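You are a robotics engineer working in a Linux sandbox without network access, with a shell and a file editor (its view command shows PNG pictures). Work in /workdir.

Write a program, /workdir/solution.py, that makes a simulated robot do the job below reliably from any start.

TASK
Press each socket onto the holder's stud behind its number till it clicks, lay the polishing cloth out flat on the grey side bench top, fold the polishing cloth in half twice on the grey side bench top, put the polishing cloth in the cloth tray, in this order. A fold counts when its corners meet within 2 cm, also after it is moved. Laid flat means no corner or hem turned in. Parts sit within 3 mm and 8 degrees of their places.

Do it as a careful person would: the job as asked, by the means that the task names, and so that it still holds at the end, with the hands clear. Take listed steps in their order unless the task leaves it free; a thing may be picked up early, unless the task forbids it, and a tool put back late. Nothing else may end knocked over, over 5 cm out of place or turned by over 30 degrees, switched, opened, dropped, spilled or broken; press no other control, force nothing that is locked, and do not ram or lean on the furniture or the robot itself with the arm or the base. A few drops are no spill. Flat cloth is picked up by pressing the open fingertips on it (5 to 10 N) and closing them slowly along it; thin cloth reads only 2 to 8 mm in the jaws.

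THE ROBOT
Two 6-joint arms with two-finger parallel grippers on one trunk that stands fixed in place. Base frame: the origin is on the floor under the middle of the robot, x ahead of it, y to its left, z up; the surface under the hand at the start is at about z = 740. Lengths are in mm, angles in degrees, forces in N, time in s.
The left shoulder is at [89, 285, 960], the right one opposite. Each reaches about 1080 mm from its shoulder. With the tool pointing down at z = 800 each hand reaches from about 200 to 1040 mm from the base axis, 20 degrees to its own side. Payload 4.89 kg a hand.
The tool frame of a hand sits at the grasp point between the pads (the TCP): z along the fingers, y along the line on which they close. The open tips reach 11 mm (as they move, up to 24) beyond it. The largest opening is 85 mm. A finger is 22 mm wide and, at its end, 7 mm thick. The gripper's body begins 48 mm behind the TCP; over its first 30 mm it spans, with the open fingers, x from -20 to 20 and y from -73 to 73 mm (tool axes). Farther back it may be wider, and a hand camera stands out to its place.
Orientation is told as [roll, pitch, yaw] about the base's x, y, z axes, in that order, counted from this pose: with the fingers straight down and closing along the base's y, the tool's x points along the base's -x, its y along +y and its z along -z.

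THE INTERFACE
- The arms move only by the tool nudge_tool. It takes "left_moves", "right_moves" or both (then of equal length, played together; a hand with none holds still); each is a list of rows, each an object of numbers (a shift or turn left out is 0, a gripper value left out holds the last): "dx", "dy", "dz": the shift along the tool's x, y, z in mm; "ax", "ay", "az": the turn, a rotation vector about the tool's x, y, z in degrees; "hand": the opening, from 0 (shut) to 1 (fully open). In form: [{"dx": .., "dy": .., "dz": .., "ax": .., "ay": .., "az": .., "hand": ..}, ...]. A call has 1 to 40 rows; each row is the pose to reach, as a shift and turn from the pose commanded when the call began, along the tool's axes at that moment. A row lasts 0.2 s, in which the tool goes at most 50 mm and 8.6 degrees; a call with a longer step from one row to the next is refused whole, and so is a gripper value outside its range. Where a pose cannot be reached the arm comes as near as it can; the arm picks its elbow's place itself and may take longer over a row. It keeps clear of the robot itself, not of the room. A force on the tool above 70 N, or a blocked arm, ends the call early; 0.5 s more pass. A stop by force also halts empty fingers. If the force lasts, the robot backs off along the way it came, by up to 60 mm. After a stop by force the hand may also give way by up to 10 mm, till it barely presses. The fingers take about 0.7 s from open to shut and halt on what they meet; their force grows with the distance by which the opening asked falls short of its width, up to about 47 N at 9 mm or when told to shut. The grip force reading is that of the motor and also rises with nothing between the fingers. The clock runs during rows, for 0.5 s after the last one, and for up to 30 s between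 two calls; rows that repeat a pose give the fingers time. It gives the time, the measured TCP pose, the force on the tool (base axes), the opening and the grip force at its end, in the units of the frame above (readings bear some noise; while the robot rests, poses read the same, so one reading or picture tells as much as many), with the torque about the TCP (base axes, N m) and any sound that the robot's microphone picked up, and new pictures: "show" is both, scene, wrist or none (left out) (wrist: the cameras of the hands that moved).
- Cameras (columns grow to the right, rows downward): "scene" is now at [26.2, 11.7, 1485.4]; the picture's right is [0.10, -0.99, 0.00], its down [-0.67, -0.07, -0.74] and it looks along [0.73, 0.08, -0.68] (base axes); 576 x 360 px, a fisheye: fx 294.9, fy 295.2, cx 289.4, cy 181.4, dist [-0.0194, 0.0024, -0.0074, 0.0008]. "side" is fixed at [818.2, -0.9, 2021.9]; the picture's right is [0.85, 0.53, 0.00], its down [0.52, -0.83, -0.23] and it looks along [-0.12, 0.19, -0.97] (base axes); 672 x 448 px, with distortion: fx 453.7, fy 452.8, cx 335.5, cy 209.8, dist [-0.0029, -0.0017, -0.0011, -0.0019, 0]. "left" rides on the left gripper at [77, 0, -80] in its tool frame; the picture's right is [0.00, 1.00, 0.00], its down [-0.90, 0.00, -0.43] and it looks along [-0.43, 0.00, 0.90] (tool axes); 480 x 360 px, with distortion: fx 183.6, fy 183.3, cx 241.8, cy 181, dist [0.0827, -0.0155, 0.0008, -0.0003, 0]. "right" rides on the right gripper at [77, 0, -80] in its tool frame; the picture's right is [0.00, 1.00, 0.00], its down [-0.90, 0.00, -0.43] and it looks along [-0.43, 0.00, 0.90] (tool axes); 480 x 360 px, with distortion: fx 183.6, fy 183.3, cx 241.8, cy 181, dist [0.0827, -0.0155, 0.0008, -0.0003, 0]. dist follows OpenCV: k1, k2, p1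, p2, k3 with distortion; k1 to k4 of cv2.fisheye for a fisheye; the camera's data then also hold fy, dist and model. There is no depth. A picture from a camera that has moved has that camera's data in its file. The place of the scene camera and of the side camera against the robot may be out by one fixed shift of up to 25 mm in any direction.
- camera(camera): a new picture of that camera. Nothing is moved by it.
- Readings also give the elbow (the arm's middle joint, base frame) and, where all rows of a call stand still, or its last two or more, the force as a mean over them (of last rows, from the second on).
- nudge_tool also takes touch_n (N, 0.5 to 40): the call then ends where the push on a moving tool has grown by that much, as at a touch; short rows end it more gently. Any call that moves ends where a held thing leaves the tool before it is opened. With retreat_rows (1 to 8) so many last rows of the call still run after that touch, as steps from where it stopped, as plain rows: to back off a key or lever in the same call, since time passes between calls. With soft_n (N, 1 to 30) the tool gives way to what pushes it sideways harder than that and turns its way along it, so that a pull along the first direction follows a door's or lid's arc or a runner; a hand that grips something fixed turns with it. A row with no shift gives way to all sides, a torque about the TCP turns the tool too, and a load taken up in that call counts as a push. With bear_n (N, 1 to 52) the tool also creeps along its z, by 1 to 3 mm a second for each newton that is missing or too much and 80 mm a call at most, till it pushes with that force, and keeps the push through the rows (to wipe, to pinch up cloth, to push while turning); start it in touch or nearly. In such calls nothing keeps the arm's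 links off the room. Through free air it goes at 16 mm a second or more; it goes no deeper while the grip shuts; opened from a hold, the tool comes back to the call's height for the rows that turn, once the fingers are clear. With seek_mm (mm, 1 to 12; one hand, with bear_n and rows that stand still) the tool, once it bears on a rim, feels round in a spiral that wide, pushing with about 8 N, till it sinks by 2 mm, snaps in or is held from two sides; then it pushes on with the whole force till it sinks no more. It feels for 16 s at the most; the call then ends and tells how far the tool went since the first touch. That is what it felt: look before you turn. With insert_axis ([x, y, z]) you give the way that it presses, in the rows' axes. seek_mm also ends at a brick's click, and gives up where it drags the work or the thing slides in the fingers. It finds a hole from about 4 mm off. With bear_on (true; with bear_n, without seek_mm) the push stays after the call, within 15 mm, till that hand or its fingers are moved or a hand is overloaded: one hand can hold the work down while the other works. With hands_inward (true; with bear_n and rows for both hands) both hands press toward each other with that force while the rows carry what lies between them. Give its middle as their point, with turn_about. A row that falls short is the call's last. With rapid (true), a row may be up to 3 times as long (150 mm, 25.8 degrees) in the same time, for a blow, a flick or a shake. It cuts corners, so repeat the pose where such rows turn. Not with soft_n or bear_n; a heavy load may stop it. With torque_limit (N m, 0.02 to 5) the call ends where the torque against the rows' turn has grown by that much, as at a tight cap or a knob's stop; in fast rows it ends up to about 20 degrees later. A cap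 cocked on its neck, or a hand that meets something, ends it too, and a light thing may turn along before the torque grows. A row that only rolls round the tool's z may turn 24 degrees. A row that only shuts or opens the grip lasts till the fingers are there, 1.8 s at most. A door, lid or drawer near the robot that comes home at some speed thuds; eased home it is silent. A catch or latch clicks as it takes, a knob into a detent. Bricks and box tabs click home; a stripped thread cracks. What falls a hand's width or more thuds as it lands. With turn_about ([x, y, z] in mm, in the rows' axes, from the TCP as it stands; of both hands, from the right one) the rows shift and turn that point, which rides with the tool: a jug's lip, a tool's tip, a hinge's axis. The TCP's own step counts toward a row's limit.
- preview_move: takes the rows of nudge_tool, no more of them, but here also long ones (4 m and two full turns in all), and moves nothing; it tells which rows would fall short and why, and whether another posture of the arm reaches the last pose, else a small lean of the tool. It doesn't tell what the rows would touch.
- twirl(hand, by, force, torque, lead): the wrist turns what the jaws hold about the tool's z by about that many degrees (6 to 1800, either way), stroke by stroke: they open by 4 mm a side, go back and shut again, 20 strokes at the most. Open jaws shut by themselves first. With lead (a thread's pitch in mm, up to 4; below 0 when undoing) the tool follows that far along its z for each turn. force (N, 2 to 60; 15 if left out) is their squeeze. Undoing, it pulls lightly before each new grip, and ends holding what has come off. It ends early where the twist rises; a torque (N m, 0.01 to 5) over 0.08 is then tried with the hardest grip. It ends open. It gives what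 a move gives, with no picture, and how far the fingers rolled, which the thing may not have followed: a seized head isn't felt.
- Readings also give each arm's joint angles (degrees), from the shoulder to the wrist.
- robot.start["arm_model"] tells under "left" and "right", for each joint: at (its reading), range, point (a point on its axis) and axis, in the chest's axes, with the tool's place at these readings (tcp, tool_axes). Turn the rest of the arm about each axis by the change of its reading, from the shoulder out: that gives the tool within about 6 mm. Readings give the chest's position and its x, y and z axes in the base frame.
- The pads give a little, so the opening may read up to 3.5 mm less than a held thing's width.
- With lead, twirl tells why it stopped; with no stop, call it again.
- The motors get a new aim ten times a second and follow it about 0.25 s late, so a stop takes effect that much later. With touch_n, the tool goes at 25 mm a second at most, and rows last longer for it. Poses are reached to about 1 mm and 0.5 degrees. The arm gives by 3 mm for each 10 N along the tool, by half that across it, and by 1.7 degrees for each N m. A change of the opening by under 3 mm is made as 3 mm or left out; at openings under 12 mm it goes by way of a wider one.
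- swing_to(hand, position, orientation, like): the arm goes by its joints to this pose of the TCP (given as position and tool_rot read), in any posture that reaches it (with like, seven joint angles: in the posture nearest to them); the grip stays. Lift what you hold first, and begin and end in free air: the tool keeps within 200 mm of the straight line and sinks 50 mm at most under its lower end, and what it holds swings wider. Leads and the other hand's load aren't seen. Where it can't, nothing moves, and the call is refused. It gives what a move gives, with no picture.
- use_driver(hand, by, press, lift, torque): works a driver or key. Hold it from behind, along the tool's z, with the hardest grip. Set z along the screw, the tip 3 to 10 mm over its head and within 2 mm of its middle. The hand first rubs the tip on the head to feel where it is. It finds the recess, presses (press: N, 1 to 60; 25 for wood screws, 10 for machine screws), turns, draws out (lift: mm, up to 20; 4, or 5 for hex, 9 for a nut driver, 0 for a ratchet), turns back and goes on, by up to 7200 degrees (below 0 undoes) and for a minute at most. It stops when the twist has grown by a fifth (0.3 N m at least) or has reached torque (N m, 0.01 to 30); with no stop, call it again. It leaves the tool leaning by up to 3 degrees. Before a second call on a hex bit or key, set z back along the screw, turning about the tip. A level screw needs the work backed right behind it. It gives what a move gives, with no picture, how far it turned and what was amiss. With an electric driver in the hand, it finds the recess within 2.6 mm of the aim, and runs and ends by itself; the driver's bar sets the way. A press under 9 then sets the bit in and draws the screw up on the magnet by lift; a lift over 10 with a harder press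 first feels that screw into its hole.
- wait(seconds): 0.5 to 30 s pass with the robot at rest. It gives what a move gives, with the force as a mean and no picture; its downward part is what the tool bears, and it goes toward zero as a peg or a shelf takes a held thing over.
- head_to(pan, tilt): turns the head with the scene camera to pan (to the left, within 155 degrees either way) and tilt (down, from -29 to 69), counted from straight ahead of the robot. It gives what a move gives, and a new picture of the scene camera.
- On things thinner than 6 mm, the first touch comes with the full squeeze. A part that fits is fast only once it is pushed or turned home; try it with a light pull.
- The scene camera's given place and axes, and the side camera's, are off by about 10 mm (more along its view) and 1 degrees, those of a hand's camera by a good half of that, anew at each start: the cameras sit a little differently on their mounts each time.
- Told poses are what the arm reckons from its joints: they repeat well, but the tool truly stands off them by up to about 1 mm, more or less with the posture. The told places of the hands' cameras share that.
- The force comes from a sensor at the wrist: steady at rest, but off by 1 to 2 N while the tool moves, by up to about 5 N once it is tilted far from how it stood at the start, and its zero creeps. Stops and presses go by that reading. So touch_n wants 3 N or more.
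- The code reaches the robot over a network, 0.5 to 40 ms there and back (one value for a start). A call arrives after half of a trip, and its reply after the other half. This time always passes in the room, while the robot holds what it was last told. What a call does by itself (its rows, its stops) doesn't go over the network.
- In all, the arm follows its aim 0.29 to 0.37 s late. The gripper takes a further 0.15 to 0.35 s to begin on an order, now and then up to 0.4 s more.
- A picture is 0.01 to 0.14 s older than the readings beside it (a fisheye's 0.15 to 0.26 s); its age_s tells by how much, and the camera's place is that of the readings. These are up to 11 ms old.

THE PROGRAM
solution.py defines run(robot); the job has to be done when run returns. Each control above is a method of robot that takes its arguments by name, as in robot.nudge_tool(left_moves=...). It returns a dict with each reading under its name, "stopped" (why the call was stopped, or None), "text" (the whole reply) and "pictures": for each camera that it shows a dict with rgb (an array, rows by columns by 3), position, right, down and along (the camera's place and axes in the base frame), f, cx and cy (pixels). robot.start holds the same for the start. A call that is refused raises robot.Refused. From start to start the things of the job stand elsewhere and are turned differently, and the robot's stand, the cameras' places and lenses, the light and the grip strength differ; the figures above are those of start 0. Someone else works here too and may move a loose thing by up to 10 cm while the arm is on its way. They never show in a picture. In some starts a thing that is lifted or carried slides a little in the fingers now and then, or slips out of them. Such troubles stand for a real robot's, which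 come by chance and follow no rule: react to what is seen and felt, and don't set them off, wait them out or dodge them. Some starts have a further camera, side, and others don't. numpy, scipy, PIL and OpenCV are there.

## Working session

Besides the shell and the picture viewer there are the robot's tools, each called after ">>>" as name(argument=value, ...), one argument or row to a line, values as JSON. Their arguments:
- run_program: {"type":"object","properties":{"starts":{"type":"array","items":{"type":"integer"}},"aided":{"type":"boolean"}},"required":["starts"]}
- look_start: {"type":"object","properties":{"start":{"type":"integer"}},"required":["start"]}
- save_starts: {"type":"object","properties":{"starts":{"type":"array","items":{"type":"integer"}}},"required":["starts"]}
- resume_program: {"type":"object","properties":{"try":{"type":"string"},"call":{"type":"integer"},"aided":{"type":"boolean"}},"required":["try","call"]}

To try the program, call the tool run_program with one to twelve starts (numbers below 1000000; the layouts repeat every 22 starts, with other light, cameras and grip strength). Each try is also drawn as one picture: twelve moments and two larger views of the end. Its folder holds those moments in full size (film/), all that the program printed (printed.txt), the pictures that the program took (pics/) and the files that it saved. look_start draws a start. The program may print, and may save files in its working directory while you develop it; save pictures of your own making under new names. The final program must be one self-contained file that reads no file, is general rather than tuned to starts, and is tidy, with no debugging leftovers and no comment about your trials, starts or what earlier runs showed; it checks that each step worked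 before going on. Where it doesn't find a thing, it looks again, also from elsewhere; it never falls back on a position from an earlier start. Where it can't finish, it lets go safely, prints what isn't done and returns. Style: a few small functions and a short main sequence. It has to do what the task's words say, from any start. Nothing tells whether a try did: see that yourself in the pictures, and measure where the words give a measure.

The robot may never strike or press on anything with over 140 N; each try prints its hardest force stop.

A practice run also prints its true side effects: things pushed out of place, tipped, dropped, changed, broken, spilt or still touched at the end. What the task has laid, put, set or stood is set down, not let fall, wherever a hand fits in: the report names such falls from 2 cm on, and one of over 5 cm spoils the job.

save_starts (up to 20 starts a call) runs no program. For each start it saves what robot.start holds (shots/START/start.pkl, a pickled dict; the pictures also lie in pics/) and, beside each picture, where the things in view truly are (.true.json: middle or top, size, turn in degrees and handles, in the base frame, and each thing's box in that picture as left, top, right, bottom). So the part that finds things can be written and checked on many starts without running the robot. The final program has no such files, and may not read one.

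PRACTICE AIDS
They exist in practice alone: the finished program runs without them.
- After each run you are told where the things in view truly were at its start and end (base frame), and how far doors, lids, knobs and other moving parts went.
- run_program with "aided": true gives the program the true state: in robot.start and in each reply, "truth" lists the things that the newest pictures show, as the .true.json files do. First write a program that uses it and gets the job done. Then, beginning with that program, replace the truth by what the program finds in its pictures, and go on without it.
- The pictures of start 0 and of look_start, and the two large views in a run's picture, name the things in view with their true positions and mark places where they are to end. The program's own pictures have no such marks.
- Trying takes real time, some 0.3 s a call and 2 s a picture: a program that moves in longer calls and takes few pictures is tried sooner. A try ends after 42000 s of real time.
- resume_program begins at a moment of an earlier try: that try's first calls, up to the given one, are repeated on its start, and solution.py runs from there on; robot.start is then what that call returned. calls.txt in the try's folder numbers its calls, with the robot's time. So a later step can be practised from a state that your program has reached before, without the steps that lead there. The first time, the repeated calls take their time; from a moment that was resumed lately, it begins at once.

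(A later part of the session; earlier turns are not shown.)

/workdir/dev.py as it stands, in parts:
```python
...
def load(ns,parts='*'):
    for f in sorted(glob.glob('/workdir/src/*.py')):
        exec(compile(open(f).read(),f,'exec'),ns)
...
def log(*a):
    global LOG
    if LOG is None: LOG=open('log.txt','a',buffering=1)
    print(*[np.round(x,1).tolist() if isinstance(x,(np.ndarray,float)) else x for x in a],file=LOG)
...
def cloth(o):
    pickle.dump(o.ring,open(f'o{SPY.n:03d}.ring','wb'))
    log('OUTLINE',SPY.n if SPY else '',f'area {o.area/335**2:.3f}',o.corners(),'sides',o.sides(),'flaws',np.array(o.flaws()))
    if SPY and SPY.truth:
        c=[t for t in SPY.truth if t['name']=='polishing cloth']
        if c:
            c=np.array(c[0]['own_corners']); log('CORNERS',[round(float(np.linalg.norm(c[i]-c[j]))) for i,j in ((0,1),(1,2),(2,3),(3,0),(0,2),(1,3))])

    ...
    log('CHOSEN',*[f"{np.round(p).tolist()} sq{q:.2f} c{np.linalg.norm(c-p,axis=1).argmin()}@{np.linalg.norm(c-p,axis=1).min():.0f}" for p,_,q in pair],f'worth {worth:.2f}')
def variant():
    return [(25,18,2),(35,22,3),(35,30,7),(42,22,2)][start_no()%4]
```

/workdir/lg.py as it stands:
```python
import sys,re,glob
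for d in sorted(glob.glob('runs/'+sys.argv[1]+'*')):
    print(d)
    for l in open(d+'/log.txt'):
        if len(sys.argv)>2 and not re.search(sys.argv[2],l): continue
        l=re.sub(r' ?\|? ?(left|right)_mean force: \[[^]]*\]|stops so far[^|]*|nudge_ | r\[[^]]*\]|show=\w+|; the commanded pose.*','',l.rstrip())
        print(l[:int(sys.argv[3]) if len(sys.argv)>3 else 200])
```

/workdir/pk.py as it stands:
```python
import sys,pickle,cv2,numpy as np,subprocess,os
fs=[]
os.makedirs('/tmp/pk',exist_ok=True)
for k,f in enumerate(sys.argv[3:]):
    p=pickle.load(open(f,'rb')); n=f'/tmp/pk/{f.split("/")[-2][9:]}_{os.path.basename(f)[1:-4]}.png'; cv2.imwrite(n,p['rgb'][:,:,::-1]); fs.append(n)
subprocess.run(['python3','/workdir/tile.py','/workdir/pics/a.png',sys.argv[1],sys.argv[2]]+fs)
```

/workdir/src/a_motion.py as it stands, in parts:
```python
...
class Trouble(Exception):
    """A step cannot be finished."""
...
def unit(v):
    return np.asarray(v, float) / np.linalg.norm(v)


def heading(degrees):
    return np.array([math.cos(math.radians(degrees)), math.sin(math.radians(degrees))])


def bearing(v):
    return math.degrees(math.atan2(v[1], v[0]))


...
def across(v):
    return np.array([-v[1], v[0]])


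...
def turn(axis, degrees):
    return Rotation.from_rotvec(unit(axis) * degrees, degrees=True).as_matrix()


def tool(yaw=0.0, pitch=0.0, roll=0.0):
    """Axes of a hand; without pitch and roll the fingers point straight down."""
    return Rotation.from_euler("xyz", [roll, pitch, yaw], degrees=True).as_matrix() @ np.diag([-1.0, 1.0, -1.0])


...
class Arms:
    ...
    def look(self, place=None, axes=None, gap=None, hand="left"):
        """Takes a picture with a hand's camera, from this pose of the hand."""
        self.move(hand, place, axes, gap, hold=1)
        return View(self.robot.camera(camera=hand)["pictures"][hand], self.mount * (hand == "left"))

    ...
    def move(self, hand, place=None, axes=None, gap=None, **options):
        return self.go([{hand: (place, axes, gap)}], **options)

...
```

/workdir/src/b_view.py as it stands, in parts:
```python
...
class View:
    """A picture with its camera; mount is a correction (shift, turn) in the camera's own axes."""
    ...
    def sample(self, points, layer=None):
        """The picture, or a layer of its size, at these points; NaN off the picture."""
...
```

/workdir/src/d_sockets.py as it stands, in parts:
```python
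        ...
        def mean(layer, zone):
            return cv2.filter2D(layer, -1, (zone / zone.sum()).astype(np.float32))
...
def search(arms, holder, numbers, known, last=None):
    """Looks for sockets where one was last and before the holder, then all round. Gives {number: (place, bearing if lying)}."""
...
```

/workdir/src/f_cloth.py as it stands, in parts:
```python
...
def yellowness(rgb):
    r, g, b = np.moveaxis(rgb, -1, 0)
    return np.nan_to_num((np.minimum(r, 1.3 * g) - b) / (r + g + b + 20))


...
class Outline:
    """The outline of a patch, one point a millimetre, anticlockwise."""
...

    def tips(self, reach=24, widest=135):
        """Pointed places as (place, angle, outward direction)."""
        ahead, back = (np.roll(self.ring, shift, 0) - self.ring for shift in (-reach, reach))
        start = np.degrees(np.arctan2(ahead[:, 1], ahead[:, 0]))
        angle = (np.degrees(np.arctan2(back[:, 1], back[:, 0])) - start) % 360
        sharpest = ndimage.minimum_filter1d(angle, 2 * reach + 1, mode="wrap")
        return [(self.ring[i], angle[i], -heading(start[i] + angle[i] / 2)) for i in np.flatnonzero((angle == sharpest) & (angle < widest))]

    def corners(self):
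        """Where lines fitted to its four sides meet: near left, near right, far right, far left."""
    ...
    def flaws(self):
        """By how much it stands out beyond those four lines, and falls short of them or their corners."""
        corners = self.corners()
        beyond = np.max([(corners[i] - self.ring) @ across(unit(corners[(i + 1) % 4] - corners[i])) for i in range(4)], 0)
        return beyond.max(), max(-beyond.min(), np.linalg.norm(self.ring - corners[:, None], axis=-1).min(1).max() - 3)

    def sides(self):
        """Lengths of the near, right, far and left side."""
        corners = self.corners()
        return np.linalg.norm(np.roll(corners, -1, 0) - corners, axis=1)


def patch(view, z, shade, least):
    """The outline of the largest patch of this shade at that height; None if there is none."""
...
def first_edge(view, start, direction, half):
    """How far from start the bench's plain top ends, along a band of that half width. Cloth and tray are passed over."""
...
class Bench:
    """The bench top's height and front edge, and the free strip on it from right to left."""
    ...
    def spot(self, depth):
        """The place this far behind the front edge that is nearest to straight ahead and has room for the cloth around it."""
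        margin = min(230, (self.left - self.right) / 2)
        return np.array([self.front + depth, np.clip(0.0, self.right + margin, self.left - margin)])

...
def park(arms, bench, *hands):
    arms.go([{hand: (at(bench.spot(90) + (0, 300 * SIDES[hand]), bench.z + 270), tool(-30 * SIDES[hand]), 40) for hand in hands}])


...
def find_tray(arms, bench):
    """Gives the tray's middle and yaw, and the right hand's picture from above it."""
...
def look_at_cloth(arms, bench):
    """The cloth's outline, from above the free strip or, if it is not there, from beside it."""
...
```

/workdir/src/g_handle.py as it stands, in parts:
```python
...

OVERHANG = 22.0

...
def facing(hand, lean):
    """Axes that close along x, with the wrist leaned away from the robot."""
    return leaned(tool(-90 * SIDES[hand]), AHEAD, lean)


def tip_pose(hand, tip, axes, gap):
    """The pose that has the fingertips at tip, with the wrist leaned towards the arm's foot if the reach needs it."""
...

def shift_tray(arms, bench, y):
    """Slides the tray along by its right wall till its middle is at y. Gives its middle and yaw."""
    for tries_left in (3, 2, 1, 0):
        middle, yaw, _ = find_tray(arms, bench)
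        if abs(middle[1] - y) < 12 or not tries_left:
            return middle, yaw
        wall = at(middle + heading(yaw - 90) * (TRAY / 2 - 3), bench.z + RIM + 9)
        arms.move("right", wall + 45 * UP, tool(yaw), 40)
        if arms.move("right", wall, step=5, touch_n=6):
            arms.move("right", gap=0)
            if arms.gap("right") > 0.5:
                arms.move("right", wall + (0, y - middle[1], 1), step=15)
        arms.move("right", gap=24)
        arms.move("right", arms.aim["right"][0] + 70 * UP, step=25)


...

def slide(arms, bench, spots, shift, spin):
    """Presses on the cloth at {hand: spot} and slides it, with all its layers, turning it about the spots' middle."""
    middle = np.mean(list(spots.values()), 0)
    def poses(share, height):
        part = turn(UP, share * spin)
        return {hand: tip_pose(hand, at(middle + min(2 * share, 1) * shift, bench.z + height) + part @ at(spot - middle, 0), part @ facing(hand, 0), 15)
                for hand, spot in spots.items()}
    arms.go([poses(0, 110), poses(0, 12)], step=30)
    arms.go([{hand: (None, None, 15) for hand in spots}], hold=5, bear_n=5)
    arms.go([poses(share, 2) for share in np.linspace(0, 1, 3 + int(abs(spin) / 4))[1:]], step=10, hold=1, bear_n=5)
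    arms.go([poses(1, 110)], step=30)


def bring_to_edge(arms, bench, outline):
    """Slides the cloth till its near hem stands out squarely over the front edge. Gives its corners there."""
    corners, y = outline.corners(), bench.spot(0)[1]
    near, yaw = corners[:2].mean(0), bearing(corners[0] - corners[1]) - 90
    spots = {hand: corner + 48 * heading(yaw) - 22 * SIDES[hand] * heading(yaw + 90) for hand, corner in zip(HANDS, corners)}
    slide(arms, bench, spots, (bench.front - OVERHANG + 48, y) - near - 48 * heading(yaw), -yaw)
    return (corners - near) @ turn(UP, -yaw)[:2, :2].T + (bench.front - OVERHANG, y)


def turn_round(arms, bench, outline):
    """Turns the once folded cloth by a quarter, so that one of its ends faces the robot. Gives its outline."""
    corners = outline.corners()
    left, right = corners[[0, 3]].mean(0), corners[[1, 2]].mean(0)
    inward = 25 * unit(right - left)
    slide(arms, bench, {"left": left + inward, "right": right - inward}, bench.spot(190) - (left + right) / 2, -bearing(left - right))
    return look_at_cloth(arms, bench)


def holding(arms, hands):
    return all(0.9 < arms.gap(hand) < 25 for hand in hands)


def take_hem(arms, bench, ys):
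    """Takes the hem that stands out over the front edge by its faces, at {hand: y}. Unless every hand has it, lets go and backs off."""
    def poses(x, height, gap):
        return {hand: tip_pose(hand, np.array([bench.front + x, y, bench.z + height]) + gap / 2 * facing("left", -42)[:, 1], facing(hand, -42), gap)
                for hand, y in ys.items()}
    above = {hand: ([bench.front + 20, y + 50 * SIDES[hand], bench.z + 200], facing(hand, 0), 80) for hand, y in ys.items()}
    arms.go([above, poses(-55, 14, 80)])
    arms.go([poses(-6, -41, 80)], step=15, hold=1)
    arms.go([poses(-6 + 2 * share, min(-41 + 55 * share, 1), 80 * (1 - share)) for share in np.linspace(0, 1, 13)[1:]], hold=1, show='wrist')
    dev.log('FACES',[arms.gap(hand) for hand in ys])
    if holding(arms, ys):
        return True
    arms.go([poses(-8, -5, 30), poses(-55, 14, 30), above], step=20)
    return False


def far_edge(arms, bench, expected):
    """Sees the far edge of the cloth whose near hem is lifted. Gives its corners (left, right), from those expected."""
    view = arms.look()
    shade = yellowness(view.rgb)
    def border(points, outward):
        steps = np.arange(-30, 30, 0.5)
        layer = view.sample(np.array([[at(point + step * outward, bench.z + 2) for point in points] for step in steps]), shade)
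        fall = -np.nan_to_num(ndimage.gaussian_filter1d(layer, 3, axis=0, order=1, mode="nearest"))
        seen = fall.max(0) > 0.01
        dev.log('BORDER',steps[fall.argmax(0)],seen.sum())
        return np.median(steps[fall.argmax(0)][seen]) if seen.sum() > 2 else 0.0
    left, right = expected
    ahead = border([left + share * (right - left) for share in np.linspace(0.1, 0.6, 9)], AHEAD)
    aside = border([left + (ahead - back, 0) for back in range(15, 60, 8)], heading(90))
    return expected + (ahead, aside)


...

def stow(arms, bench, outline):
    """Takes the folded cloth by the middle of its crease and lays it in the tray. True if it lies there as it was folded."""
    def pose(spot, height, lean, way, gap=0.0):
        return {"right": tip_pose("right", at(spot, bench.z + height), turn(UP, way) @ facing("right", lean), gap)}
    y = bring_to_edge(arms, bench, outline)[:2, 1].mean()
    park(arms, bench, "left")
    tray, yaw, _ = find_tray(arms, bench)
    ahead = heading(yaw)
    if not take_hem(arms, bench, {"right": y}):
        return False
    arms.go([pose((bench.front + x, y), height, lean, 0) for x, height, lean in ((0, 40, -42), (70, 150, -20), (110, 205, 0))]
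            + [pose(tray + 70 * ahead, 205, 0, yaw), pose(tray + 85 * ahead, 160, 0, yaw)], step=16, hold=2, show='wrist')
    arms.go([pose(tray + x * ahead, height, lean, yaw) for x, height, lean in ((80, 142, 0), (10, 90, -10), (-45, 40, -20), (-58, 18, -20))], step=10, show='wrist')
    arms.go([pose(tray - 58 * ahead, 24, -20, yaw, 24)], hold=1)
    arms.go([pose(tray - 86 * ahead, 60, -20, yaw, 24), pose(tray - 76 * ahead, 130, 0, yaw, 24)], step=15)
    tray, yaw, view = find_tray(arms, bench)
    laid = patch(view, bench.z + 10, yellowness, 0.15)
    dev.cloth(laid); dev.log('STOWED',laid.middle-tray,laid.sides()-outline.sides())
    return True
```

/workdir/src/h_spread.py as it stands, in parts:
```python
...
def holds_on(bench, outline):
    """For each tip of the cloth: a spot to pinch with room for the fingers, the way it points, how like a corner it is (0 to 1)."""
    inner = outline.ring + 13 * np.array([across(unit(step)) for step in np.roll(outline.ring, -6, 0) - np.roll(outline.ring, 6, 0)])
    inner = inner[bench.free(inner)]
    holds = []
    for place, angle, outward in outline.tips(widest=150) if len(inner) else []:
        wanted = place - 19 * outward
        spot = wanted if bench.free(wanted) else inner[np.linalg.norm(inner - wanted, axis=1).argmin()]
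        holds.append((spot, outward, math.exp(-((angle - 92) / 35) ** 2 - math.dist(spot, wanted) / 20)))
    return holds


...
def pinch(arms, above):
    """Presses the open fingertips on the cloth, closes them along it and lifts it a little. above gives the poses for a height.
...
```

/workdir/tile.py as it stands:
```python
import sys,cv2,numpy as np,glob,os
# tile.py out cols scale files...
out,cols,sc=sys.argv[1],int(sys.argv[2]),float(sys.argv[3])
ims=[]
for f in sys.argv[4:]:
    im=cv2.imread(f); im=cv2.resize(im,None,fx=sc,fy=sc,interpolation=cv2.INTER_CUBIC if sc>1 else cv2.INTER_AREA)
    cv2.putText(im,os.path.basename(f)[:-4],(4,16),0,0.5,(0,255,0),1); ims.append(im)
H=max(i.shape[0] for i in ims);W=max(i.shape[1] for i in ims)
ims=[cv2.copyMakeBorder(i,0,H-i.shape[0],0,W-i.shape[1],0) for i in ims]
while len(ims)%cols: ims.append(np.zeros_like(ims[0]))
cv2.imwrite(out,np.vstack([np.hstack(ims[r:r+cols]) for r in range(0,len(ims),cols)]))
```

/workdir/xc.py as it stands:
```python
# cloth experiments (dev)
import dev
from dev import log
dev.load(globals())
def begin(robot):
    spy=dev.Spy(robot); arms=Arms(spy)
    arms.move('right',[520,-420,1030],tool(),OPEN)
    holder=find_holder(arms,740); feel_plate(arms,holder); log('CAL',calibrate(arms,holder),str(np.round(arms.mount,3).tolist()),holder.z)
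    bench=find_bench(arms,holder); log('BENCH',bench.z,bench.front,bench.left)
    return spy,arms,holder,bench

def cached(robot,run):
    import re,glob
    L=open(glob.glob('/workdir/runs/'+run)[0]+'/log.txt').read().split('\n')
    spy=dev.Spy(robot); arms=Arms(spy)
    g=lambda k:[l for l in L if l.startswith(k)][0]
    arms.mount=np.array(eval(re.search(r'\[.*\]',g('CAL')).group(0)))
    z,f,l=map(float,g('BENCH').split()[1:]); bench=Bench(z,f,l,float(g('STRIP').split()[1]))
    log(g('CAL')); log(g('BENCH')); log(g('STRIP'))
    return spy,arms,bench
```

```bash
cd /workdir && python - <<'EOF'
import re
p='src/f_cloth.py'; s=open(p).read()
s=s.replace('''    def tips(self, reach=24''','''    def normals(self):
        """The outward direction at each of its points."""
        return np.array([-across(unit(step)) for step in np.roll(self.ring, -6, 0) - np.roll(self.ring, 6, 0)])

    def moved(self, pivot, shift, spin=0.0):
        return Outline((self.ring - pivot) @ turn(UP, spin)[:2, :2].T + pivot + shift)

    def tips(self, reach=24''')
open(p,'w').write(s)
p='src/h_spread.py'; s=open(p).read()
s=s.replace('''outline.ring + 13 * np.array([across(unit(step)) for step in np.roll(outline.ring, -6, 0) - np.roll(outline.ring, 6, 0)])''','outline.ring - 13 * outline.normals()')
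open(p,'w').write(s)
p='src/g_handle.py'; s=open(p).read()
s=s.replace("OVERHANG = 22.0","OVERHANG = 15.0")
s=s.replace("    arms.go([poses(1, 110)], step=30)\n","    arms.go([poses(1, 110), poses(0.5, 110)], step=30)\n")
s=s.replace('''squarely over the front edge. Gives its corners there."""''','''squarely over the front edge. Gives its outline there."""''')
s=s.replace('''    return (corners - near) @ turn(UP, -yaw)[:2, :2].T + (bench.front - OVERHANG, y)''','''    return outline.moved(near, (bench.front - OVERHANG, y) - near, -yaw)''')
a=s.index("    arms.go([above, poses(-55, 14, 80)])"); b=s.index("    dev.log('FACES'")
s=s[:a]+'''    arms.go([above], show='wrist')
    arms.go([poses(-55, 14, 80)])
    arms.go([poses(-4, -32, 80)], step=15, hold=1)
    arms.go([poses(-4, 4 - 6 * rows, 45 + 6 * rows) for rows in range(5, -1, -1)], hold=1, show='wrist')
    arms.go([poses(-4, 4, gap) for gap in range(40, 0, -5)], hold=1)
    arms.go([{hand: (None, None, 0) for hand in ys}], show='wrist')
'''+s[b:]
a=s.index("def far_edge"); b=s.index("def stow")
s=s[:a]+'''def far_corners(view, bench, outline):
    """Shifts and turns the outline till its far end matches the picture. Gives its far corners, left and right."""
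    end = np.flatnonzero(outline.ring[:, 0] > outline.ring[:, 0].max() - 70)[::3]
    points, normals, steps = outline.ring[end], outline.normals()[end], np.arange(-30, 30, 0.5)
    rgb = view.sample(np.insert(points + steps[:, None, None] * normals, 2, bench.z + 2, -1))
    fall = -ndimage.gaussian_filter1d(yellowness(rgb), 3, axis=0, order=1, mode="nearest")
    border, each = fall[10:-10].argmax(0) + 10, np.arange(len(end))
    inside, outside = (rgb.sum(-1)[border + step, each] for step in (-10, 10))
    seen = (fall[border, each] > 0.01) & (outside > 0.5 * inside)
    if seen.sum() < 15:
        return None
    pivot = points.mean(0)
    effects = np.column_stack([normals, np.cross(points - pivot, normals) / 100])[seen]
    fit = optimize.least_squares(lambda x: np.append(effects @ x - steps[border[seen]], 0.1 * x), np.zeros(3), loss="soft_l1").x
    dev.log('BORDER',fit,seen.sum(),len(end),np.percentile(abs(effects @ fit - steps[border[seen]]),[50,80,95]))
    return outline.moved(pivot, fit[:2], math.degrees(fit[2] / 100)).corners()[:1:-1]


def fold(arms, bench, outline):
    """Takes the near hem by its corners and lays it on the far edge. Gives the new outline, or None if that is not half the old one."""
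    placed = bring_to_edge(arms, bench, outline)
    ys = placed.corners()[:2, 1] + (-16, 16)
    def poses(xs, height, lean, gap=0.0):
        return {hand: tip_pose(hand, np.array([x, y, bench.z + height]), facing(hand, lean), gap)
                for hand, x, y in zip(HANDS, np.broadcast_to(xs, 2), ys)}
    if not take_hem(arms, bench, dict(zip(HANDS, ys))):
        return None
    start = np.clip(450, bench.front - 104, bench.front - 25)
    arms.go([poses(bench.front - 10, 16, -42), poses(start, 20, -42)], step=14, hold=1)
    arms.go([poses(start + 70, 100, -30), poses(start + 165, 115, 0)], step=14)
    far = far_corners(arms.look(), bench, placed.moved(np.zeros(2), (start - bench.front, 0)))
    depths = outline.sides()[[3, 1]] - (far[:, 0] - start)
    LEAN,H,BACK=dev.variant()
    ends = far[:, 0] - depths - BACK
    dev.log('AIM',far,depths,ends,far[:, 1].mean() - ys.mean(),LEAN,H,BACK)
    ys += far[:, 1].mean() - ys.mean()
    arms.go([poses(ends - 45, 60, LEAN-5), poses(ends, H, LEAN)], step=12, hold=1, show='wrist')
    kept = holding(arms, HANDS)
    arms.go([poses(ends, H+3, LEAN, 16)], hold=1)
    arms.go([poses(ends + 30, H+3, LEAN, 16), poses(ends + 35, 60, 25, 16), poses(ends, 130, 0, 16)], step=12)
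    folded = look_at_cloth(arms, bench)
    excess = folded.sides() - outline.sides() * (1, 0.5, 1, 0.5)
    dev.log('EXCESS',excess,kept)
    return folded if kept and np.abs(excess).max() < 14 and max(folded.flaws()) < 14 else None


'''+s[b:]
open(p,'w').write(s)
p='dev.py'; s=open(p).read()
s=s[:s.index('def variant')]+'''def variant():
    return (30,18,-3)
'''
open(p,'w').write(s)
EOF
cat > solution.py <<'EOF'
import sys; sys.path.insert(0,'/workdir')
from xc import *
def run(robot):
    spy,arms,bench=cached(robot,'039_start14'); arms.halt_on_loss=False
    o=look_at_cloth(arms,bench)
    o=fold(arms,bench,o)
    o=o and fold(arms,bench,turn_round(arms,bench,o))
EOF
cat > tf.py <<'EOF'
import dev,pickle,numpy as np; dev.load(globals()); dev.log=print
for s,n0,n1,front in ((3,104,115,529.8),(9,87,98,528.5),(4,72,83,528.7),(10,102,113,479.5)):
    d=f'runs/039_start{s}/'; L=open(d+'log.txt').read().split('\n')
    import re
    m=np.array(eval(re.search(r'\[.*\]',[l for l in L if l.startswith('CAL')][0]).group(0)))
    o=Outline(pickle.load(open(d+f'o{n0:03d}.ring','rb'))); p=pickle.load(open(d+f'p{n1:03d}_left.pkl','rb'))
    b=Bench(740,front,*[float(x) for x in [l for l in L if l.startswith('STRIP')][0].split()[:0:-1]])
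    c=o.corners(); near=c[:2].mean(0); yaw=bearing(c[0]-c[1])-90
    o=o.moved(near,(front-126,b.spot(0)[1])-near,-yaw)
    print(s,far_corners(View(p,m),b,o).round(1).tolist(),[t for t in p['truth'] if t['name']=='polishing cloth'][0]['own_corners'])
EOF
python tf.py 2>&1 | grep -v -i deprec
```

```text
  effects = np.column_stack([normals, np.cross(points - pivot, normals) / 100])[seen]
BORDER [ 2.93968302 20.48200079  8.58831018] 83 156 [0.62650186 1.37505039 3.06180283]
3 [[729.5, 159.2], [754.4, -173.8]] [[590.0, -199.0, 865.0], [591.0, 121.0, 854.0], [718.0, 158.0, 756.0], [744.0, -175.0, 750.0]]
BORDER [6.83587614 6.7332712  0.23764059] 93 153 [0.42231522 0.77362006 1.31880523]
9 [[736.2, 149.7], [743.0, -181.6]] [[742.0, -184.0, 741.0], [742.0, 145.0, 741.0], [589.0, 150.0, 868.0], [589.0, -174.0, 869.0]]
BORDER [ 1.66787988 15.31901836  5.51325776] 82 153 [0.58374317 1.15328193 5.8396016 ]
4 [[731.3, 182.5], [741.4, -143.9]] [[591.0, 179.0, 874.0], [724.0, 182.0, 758.0], [738.0, -146.0, 747.0], [588.0, -150.0, 868.0]]
BORDER [ 2.57219801 12.72718893  5.14735838] 98 156 [0.37813076 0.92798403 2.96565265]
10 [[682.3, 215.7], [699.6, -117.6]] [[540.0, -137.0, 860.0], [542.0, 192.0, 879.0], [675.0, 214.0, 753.0], [691.0, -120.0, 753.0]]
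```

```bash
cd /workdir && sed -i 's|np.cross(points - pivot, normals) / 100|(normals * (points - pivot)[:, ::-1]) @ (-0.01, 0.01)|' src/g_handle.py && python tf.py 2>&1 | head -2
```

```text
BORDER [ 2.93968301 20.4820008   8.58831017] 83 156 [0.62650186 1.37505039 3.06180284]
3 [[729.5, 159.2], [754.4, -173.8]] [[590.0, -199.0, 865.0], [591.0, 121.0, 854.0], [718.0, 158.0, 756.0], [744.0, -175.0, 750.0]]
```

>>> resume_program(
  try="039_start14",
  call=87,
  aided=true,
)

```text
start 14: the program ran to its end; ended at 301 s after 50 calls; force stops 0; side effects: none; picture: runs/042_start14/film.png
truly, at the start (base frame, mm): ten millimetre socket middle [570.0, 449.0, 763.0], turned -90.0 degrees; eleven millimetre socket middle [630.0, 425.0, 763.0], turned -53.0 degrees; twelve millimetre socket middle [570.0, 304.0, 763.0], turned -16.0 degrees; thirteen millimetre socket middle [630.0, 328.0, 763.0], turned 21.0 degrees; fourteen millimetre socket middle [630.0, 522.0, 763.0], turned 58.0 degrees; fifteen millimetre socket middle [570.0, 352.0, 763.0], turned 95.0 degrees; seventeen millimetre socket middle [630.0, 376.0, 763.0], turned 132.0 degrees; nineteen millimetre socket middle [570.0, 401.0, 763.0], turned 169.0 degrees; twenty-one millimetre socket middle [630.0, 473.0, 763.0], turned -154.0 degrees; twenty-two millimetre socket middle [570.0, 498.0, 763.0], turned -117.0 degrees; twenty-four millimetre socket middle [630.0, 279.0, 763.0], turned -80.0 degrees; polishing cloth middle [700.0, 8.0, 760.0], its own corners [[709.0, 138.0, 741.0], [690.0, 18.0, 741.0], [642.0, -115.0, 741.0], [689.0, -96.0, 752.0]], 20% lying open; grey side bench top top [813.0, 95.0, 740.0], turned -90.0 degrees; cloth tray inside top [652.0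, -291.0, 744.0], turned -91.0 degrees; draining pan middle [600.0, 400.0, 746.0], turned -90.0 degrees; socket holder middle [770.0, 375.0, 751.0], turned -90.0 degrees
truly, at the end (base frame, mm): ten millimetre socket middle [570.0, 449.0, 763.0], turned -90.0 degrees; eleven millimetre socket middle [630.0, 425.0, 763.0], turned -53.0 degrees; twelve millimetre socket middle [570.0, 304.0, 763.0], turned -16.0 degrees; thirteen millimetre socket middle [630.0, 328.0, 763.0], turned 21.0 degrees; fourteen millimetre socket middle [630.0, 522.0, 763.0], turned 58.0 degrees; fifteen millimetre socket middle [570.0, 352.0, 763.0], turned 95.0 degrees; seventeen millimetre socket middle [630.0, 376.0, 763.0], turned 132.0 degrees; nineteen millimetre socket middle [570.0, 401.0, 763.0], turned 169.0 degrees; twenty-one millimetre socket middle [630.0, 473.0, 763.0], turned -154.0 degrees; twenty-two millimetre socket middle [570.0, 498.0, 763.0], turned -117.0 degrees; twenty-four millimetre socket middle [630.0, 279.0, 763.0], turned -80.0 degrees; polishing cloth middle [696.0, 2.0, 744.0], its own corners [[769.0, -80.0, 742.0], [779.0, -78.0, 743.0], [779.0, -78.0, 750.0], [766.0, -79.0, 741.0]], 26% lying open; grey side bench top top [813.0, 95.0, 740.0], turned -90.0 degrees; cloth tray inside top [652.0, -340.0, 744.0], turned -92.0 degrees; cloth tray middle [652.0, -340.0, 757.0], turned -92.0 degrees
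```

```bash
cd /workdir && python lg.py 042 'CLOTH|take_hem|AIM|BORDER|EXCESS|OUTLINE|CORNERS| fold ' 175
```

```text
runs/042_start14
    CLOTH [[512, 183, 741], [510, -150, 741], [840, -157, 752], [843, 177, 752]] 0.98 753.0
OUTLINE 3 area 0.998 [[511.2, 185.6], [509.2, -150.4], [843.5, -155.0], [846.6, 176.9]] sides [336.0, 334.3, 332.0, 335.5] flaws [2.3, 3.4]
CORNERS [333, 330, 334, 331, 473, 467]
#8 take_hem t=202.8 (2s) L[499.8,212.3,938.7] F[0.0,0.1,0.2] g80.4/0 R[499.9,-192.6,939.1] F[0.2,-0.6,-0.1] g80.4/0 
    CLOTH [[472, 175, 737], [473, -157, 726], [795, -170, 752], [802, 165, 752]] 0.99 753.0
#9 take_hem t=204.7 (2s) L[446.4,162.0,788.7] F[-0.5,0.2,1.4] g80.0/0 R[446.5,-142.1,789.3] F[-0.8,-3.6,2.2] g80.4/0
#10 take_hem t=206.6 (2s) L[497.1,161.1,742.2] F[-0.7,0.3,1.3] g80.0/0 R[497.6,-142.7,742.9] F[-1.2,-3.4,2.1] g80.4/0
#11 take_hem t=208.7 (6s) L[478.3,162.0,773.2] F[-0.7,0.6,0.5] g45.2/0 R[478.6,-142.2,773.8] F[-1.4,-3.6,1.4] g44.8/0 
    CLOTH [[472, 174, 749], [471, -156, 759], [795, -170, 752], [802, 165, 752]] 1.0 759.0
#12 take_hem t=211.9 (9s) L[461.3,161.8,762.5] F[-0.9,0.1,1.1] g4.4/0 R[462.2,-142.4,762.3] F[-0.9,-3.7,1.8] g3.6/0
#13 take_hem t=213.3 (7s) L[461.8,161.7,763.5] F[-0.7,0.6,4.2] g1.5/47 R[462.2,-142.4,762.4] F[-1.1,-3.8,2.0] g1.5/48 
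    CLOTH [[472, 173, 752], [466, -153, 758], [794, -169, 751], [799, 166, 752]] 1.0 758.0
#14 fold t=214.8 (6s) L[433.8,161.8,776.6] F[-0.4,0.0,0.7] g1.5/47 R[434.1,-142.7,776.0] F[-0.3,-3.6,1.5] g1.5/48
#15 fold t=218.7 (20s) L[614.8,163.0,877.3] F[-0.4,0.4,-0.1] g1.5/48 R[615.4,-143.2,877.8] F[0.2,-0.5,-0.5] g1.5/48
    CLOTH [[615, 175, 862], [615, -155, 872], [765, -169, 751], [770, 166, 752]] 0.62 872.0
BORDER [4.1, -2.5, -0.3] 100 157 [0.4, 0.7, 3.6]
AIM [[775.1, 168.3], [772.8, -163.6]] [10.4, 11.5] [767.7, 764.2] -7.2 30 18 -3
#18 fold t=224.2 (23s) L[779.2,155.7,776.4] F[-0.3,0.2,0.1] g1.5/48 R[776.1,-150.7,777.9] F[1.8,1.8,0.2] g1.5/48 
    CLOTH [[772, 167, 763], [773, -162, 773], [776, -168, 750], [775, 165, 751]] 0.5 773.0
#19 fold t=225.9 (7s) L[779.1,155.5,779.4] F[-0.1,0.1,-0.4] g15.6/0 R[776.5,-150.9,780.9] F[1.8,2.2,0.1] g15.6/0
#20 fold t=229.6 (6s) L[767.8,156.5,891.4] F[0.2,0.6,0.3] g15.6/0 R[763.7,-150.3,892.3] F[0.2,-0.5,0.2] g15.6/0
    CLOTH [[779, 169, 746], [780, -163, 754], [777, -169, 749], [778, 165, 744]] 0.52 754.0
OUTLINE 23 area 0.509 [[609.8, 169.7], [612.5, -169.4], [782.9, -166.9], [776.9, 170.0]] sides [339.1, 170.5, 336.9, 167.1] flaws [4.1, 3.1]
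CORNERS [332, 8, 334, 5, 338, 328]
EXCESS [3.1, 3.4, 5.0, -0.7] True
    CLOTH [[838, -75, 746], [506, -74, 752], [501, -73, 746], [835, -74, 744]] 0.53 752.0
OUTLINE 30 area 0.503 [[500.9, 91.8], [503.5, -75.9], [839.7, -75.0], [840.7, 91.7]] sides [167.7, 336.1, 166.7, 339.7] flaws [2.5, 3.4]
CORNERS [332, 8, 334, 4, 337, 329]
#35 take_hem t=269.6 (2s) L[500.6,127.2,939.1] F[0.2,-0.1,-0.1] g80.4/0 R[499.7,-108.2,939.0] F[0.3,0.1,-0.4] g80.4/0 
    CLOTH [[803, -78, 746], [469, -75, 748], [464, -73, 741], [799, -77, 744]] 0.52 748.0
#36 take_hem t=271.6 (1s) L[447.1,77.6,788.9] F[-0.8,0.3,1.0] g80.4/0 R[445.9,-57.9,788.7] F[-1.4,-3.1,2.3] g80.4/0
#37 take_hem t=273.4 (1s) L[497.2,77.7,742.6] F[-0.8,0.2,0.9] g80.4/0 R[497.1,-58.1,742.2] F[-1.3,-3.1,1.7] g80.4/0
#38 take_hem t=275.5 (6s) L[479.0,78.0,773.6] F[-0.5,0.2,0.3] g45.2/0 R[477.4,-58.1,773.2] F[-1.4,-4.0,1.4] g44.8/0 
    CLOTH [[803, -78, 746], [472, -72, 761], [465, -71, 755], [799, -77, 744]] 0.51 761.0
#39 take_hem t=278.0 (8s) L[462.0,77.6,762.4] F[0.0,0.2,2.1] g3.2/3 R[461.1,-57.7,761.8] F[-0.6,-3.9,1.9] g4.8/1
#40 take_hem t=279.3 (6s) L[462.0,77.6,762.8] F[-0.2,0.1,2.3] g2.5/48 R[461.2,-57.6,762.0] F[-0.7,-3.9,2.5] g2.5/48 
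    CLOTH [[800, -77, 746], [469, -73, 755], [468, -71, 755], [796, -77, 744]] 0.51 757.0
#41 fold t=280.8 (8s) L[434.0,77.8,776.6] F[-0.2,-0.3,0.9] g2.5/48 R[433.8,-57.5,776.0] F[-1.1,-3.7,1.4] g2.5/47
#42 fold t=284.7 (24s) L[614.5,78.1,877.0] F[0.0,-0.4,0.1] g2.5/48 R[614.2,-58.2,877.3] F[0.6,0.2,-0.4] g2.5/48
    CLOTH [[770, -79, 746], [615, -74, 866], [614, -72, 869], [766, -79, 744]] 0.32 869.0
BORDER [1.5, 0.6, 1.4] 92 98 [0.6, 1.5, 5.9]
AIM [[775.1, 88.8], [773.8, -77.8]] [14.7, 12.4] [763.4, 764.4] -4.1 30 18 -3
#45 fold t=290.1 (24s) L[774.8,75.1,776.2] F[0.3,-0.4,0.1] g2.5/48 R[774.0,-62.9,777.4] F[1.0,2.1,-0.3] g2.5/48 
    CLOTH [[770, -80, 745], [769, -78, 766], [770, -76, 770], [766, -79, 743]] 0.25 770.0
#46 fold t=291.9 (7s) L[774.5,74.9,779.5] F[0.3,0.1,0.1] g16.3/0 R[774.1,-62.8,780.4] F[1.6,2.0,-0.7] g16.3/0
#47 fold t=295.4 (8s) L[763.3,74.5,891.3] F[0.0,0.3,0.3] g16.3/0 R[763.5,-62.5,891.6] F[0.2,-0.4,-0.4] g16.3/0
    CLOTH [[769, -80, 742], [779, -78, 743], [779, -78, 750], [766, -79, 741]] 0.26 756.0
OUTLINE 50 area 0.253 [[614.1, 90.4], [610.9, -78.0], [780.7, -81.4], [781.6, 86.7]] sides [168.5, 169.8, 168.1, 167.6] flaws [3.0, 3.1]
CORNERS [10, 7, 16, 3, 13, 13]
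EXCESS [0.7, 1.7, 1.5, -2.3] True
```

```bash
cd /workdir && python - <<'EOF'
import json,glob
for s in range(22):
    T={}
    for f in glob.glob(f'shots/{s}/pics/*.true.json')+glob.glob(f'shots/{s}/*.true.json'):
        j=json.load(open(f)); j=j if isinstance(j,list) else j.get('things',j)
        for t in j: T[t['name']]=t
    b=T['grey side bench top']['top']; t=T.get('cloth tray inside')
    print(s,b[:2],t and (round(t['top'][0]-b[0]+334),round(t['top'][1]),round((t['yaw']+45)%90-45),t['size']), T.get('cloth tray',{}).get('size') if s==0 else '')
EOF
python pk.py 3 1 runs/042_start14/p050_left.pkl runs/039_start14/p147_right.pkl runs/039_start19/p141_right.pkl
```

```text
0 [863.0, 95.0] (190, -251, -23, [225.0, 225.0]) [235.0, 235.0, 35.0]
1 [913.0, 145.0] (193, -231, 13, [225.0, 225.0]) 
2 [863.0, 145.0] (204, -155, -4, [225.0, 225.0]) 
3 [863.0, 45.0] (208, -315, -12, [225.0, 225.0]) 
4 [863.0, 95.0] (189, -279, 10, [225.0, 225.0]) 
5 [913.0, 145.0] (186, -205, -8, [225.0, 225.0]) 
6 [813.0, 45.0] (200, -283, 25, [225.0, 225.0]) 
7 [863.0, 95.0] (193, -279, -13, [225.0, 225.0]) 
8 [813.0, 45.0] (195, -311, 31, [225.0, 225.0]) 
9 [863.0, 45.0] (183, -270, 26, [225.0, 225.0]) 
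10 [813.0, 95.0] (204, -226, 22, [225.0, 225.0]) 
11 [863.0, 45.0] (156, -293, 2, [225.0, 225.0]) 
12 [863.0, 45.0] (197, -227, -2, [225.0, 225.0]) 
13 [863.0, 45.0] (176, -267, -10, [225.0, 225.0]) 
14 [813.0, 95.0] (173, -291, -1, [225.0, 225.0]) 
15 [763.0, 45.0] (145, -338, 4, [225.0, 225.0]) 
16 [813.0, 145.0] (201, -194, -20, [225.0, 225.0]) 
17 [863.0, 95.0] (175, -253, 1, [225.0, 225.0]) 
18 [863.0, 45.0] (154, -311, -5, [225.0, 225.0]) 
19 [763.0, 95.0] (182, -277, 22, [225.0, 225.0]) 
20 [863.0, 45.0] (153, -330, 2, [225.0, 225.0]) 
21 [863.0, 45.0] (177, -325, -12, [225.0, 225.0]) 
```

View /workdir/pics/a.png

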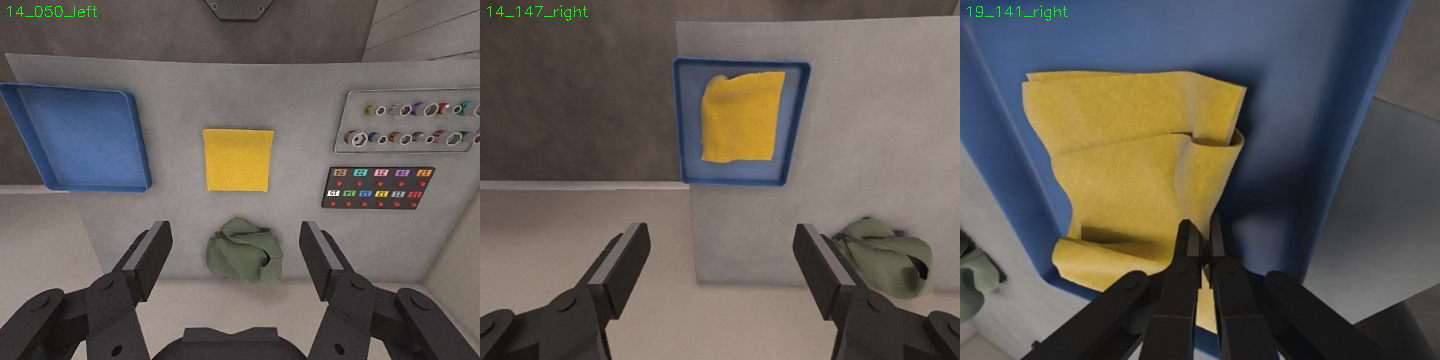

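```bash
cd /workdir && python - <<'EOF'
p='src/g_handle.py'; s=open(p).read()
a=s.index("def shift_tray"); b=s.index("def slide")
s=s[:a]+'''def shift_tray(arms, bench, goal, goal_yaw=0.0):
    """Slides the tray by its right wall till its middle is at goal. Gives its middle."""
    def grip(middle, yaw, height):
        return {"right": (at(middle + heading(yaw - 90) * (TRAY / 2 - 3), bench.z + RIM + height), tool(yaw), None)}
    park(arms, bench, "left")
    for _ in range(4):
        middle, yaw, _ = find_tray(arms, bench)
        if math.dist(middle, goal) < 12 and abs(yaw - goal_yaw) < 5:
            return middle
        arms.move("right", *grip(middle, yaw, 55)["right"][:2], 30)
        if arms.go([grip(middle, yaw, 9)], step=5, touch_n=6):
            arms.move("right", gap=0)
            if arms.gap("right") > 0.5:
                arms.go([grip(middle + share * (goal - middle), yaw + share * (goal_yaw - yaw), 10) for share in np.linspace(0, 1, 9)[1:]], step=15)
        arms.move("right", gap=20)
        arms.move("right", arms.aim["right"][0] + 70 * UP, step=25)
    raise Trouble("the cloth tray could not be slid along")


def make_room(arms, bench):
    """Slides the tray to the right, as far as the cloth needs and the bench allows. Gives its middle and yaw as it stood."""
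    park(arms, bench, "left")
    middle, yaw, view = find_tray(arms, bench)
    edge = middle[1] - first_edge(view, at(middle, bench.z), heading(-90), 150)
    y = max(bench.left - 470 - TRAY / 2, edge + 110 if np.isfinite(edge) else middle[1] - 40)
    dev.log('ROOM',edge,y)
    bench.right = shift_tray(arms, bench, np.array([bench.front + 150, y]))[1] + TRAY / 2
    return middle, yaw


'''+s[b:]
a=s.index("def turn_round"); b=s.index("def holding")
s=s[:a]+'''def turn_round(arms, bench, outline, place, spin):
    """Slides the folded cloth to this place and turns it by a quarter, to the left (90) or right (-90). Gives its outline."""
    corners = outline.corners()
    left, right = corners[[0, 3]].mean(0), corners[[1, 2]].mean(0)
    inward = 18 * unit(right - left)
    slide(arms, bench, {"left": left + inward, "right": right - inward}, place - (left + right) / 2, spin + 90 - bearing(left - right))
    return look_at_cloth(arms, bench)


'''+s[b:]
a=s.index("def stow")
s=s[:a]+'''def stow(arms, bench, outline):
    """Pinches the folded cloth behind its crease and draws it into the tray, the corners trailing. True if it lies there as it was folded."""
    place = bench.spot(140) + (0, 50)
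    outline = turn_round(arms, bench, outline, place, 90)
    tray = shift_tray(arms, bench, place - (0, 250))
    corners = outline.corners()
    spots = {"left": corners[1] + (20, 36), "right": corners[2] + (-20, 36)}
    def poses(height, share=0.0, gap=40):
        return {hand: tip_pose(hand, at(spot + share * (tray - outline.middle), bench.z + height), turn(UP, 90) @ facing(hand, 0), gap)
                for hand, spot in spots.items()}
    park(arms, bench, *HANDS)
    if not pinch(arms, poses):
        return False
    dev.log('PINCHED',[arms.gap(h) for h in HANDS])
    arms.go([poses(height, share, 0) for height, share in ((70, 0.1), (70, 0.55))], step=10, show='wrist')
    arms.go([poses(height, share, 0) for height, share in ((40, 0.85), (20, 1))], step=10, hold=1, show='wrist')
    arms.go([poses(20, 1, gap) for gap in (12, 20, 30, 40)], hold=1, show='wrist')
    arms.go([poses(120, 1)], step=25)
    park(arms, bench, *HANDS)
    tray, yaw, view = find_tray(arms, bench)
    laid = patch(view, bench.z + 10, yellowness, 0.15)
    dev.cloth(laid); dev.log('STOWED',laid.middle-tray,laid.sides()-outline.sides())
    return True
'''
open(p,'w').write(s)
EOF
cat > solution.py <<'EOF'
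import sys; sys.path.insert(0,'/workdir')
from xc import *
def run(robot):
    spy,arms,bench=cached(robot,'039_start14'); arms.halt_on_loss=False
    o=look_at_cloth(arms,bench)
    log('DONE',stow(arms,bench,o))
    shift_tray(arms,bench,np.array([652,-291.]),15)
    look_at_cloth(arms,bench)
EOF
tail -3 runs/042_start14/calls.txt
```

```text
135 297.7 s nudge_tool
136 301.0 s nudge_tool
137 301.0 s camera
```

>>> resume_program(
  try="042_start14",
  call=137,
  aided=true,
)

```text
start 14: the program crashed; ended at 395 s after 63 calls; force stops 0; side effects: sk tray was pushed out of place; picture: runs/043_start14/film.png
truly, at the start (base frame, mm): ten millimetre socket middle [570.0, 449.0, 763.0], turned -90.0 degrees; eleven millimetre socket middle [630.0, 425.0, 763.0], turned -53.0 degrees; twelve millimetre socket middle [570.0, 304.0, 763.0], turned -16.0 degrees; thirteen millimetre socket middle [630.0, 328.0, 763.0], turned 21.0 degrees; fourteen millimetre socket middle [630.0, 522.0, 763.0], turned 58.0 degrees; fifteen millimetre socket middle [570.0, 352.0, 763.0], turned 95.0 degrees; seventeen millimetre socket middle [630.0, 376.0, 763.0], turned 132.0 degrees; nineteen millimetre socket middle [570.0, 401.0, 763.0], turned 169.0 degrees; twenty-one millimetre socket middle [630.0, 473.0, 763.0], turned -154.0 degrees; twenty-two millimetre socket middle [570.0, 498.0, 763.0], turned -117.0 degrees; twenty-four millimetre socket middle [630.0, 279.0, 763.0], turned -80.0 degrees; polishing cloth middle [700.0, 8.0, 760.0], its own corners [[709.0, 138.0, 741.0], [690.0, 18.0, 741.0], [642.0, -115.0, 741.0], [689.0, -96.0, 752.0]], 20% lying open; grey side bench top top [813.0, 95.0, 740.0], turned -90.0 degrees; cloth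 tray inside top [652.0, -291.0, 744.0], turned -91.0 degrees; draining pan middle [600.0, 400.0, 746.0], turned -90.0 degrees; socket holder middle [770.0, 375.0, 751.0], turned -90.0 degrees
truly, at the end (base frame, mm): ten millimetre socket middle [570.0, 449.0, 763.0], turned -90.0 degrees; eleven millimetre socket middle [630.0, 425.0, 763.0], turned -53.0 degrees; twelve millimetre socket middle [570.0, 304.0, 763.0], turned -16.0 degrees; thirteen millimetre socket middle [630.0, 328.0, 763.0], turned 21.0 degrees; fourteen millimetre socket middle [630.0, 522.0, 763.0], turned 58.0 degrees; fifteen millimetre socket middle [570.0, 352.0, 763.0], turned 95.0 degrees; seventeen millimetre socket middle [630.0, 376.0, 763.0], turned 132.0 degrees; nineteen millimetre socket middle [570.0, 401.0, 763.0], turned 169.0 degrees; twenty-one millimetre socket middle [630.0, 473.0, 763.0], turned -154.0 degrees; twenty-two millimetre socket middle [570.0, 498.0, 763.0], turned -117.0 degrees; twenty-four millimetre socket middle [630.0, 279.0, 763.0], turned -80.0 degrees; polishing cloth middle [625.0, 58.0, 744.0], its own corners [[714.0, 121.0, 742.0], [714.0, 131.0, 744.0], [714.0, 130.0, 750.0], [713.0, 118.0, 741.0]], 26% lying open; grey side bench top top [813.0, 95.0, 740.0], turned -90.0 degrees; cloth tray inside top [625.0, -189.0, 744.0], turned -90.0 degrees; draining pan middle [600.0, 400.0, 746.0], turned -90.0 degrees; socket holder middle [770.0, 375.0, 751.0], turned -90.0 degrees
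Traceback (most recent call last):
  File "solution.py", line 7, in run
    shift_tray(arms,bench,np.array([652,-291.]),15)
    ~~~~~~~~~~^^^^^^^^^^^^^^^^^^^^^^^^^^^^^^^^^^^^^
  File "/workdir/src/g_handle.py", line 46, in shift_tray
    raise Trouble("the cloth tray could not be slid along")
xc.Trouble: the cloth tray could not be slid along
```

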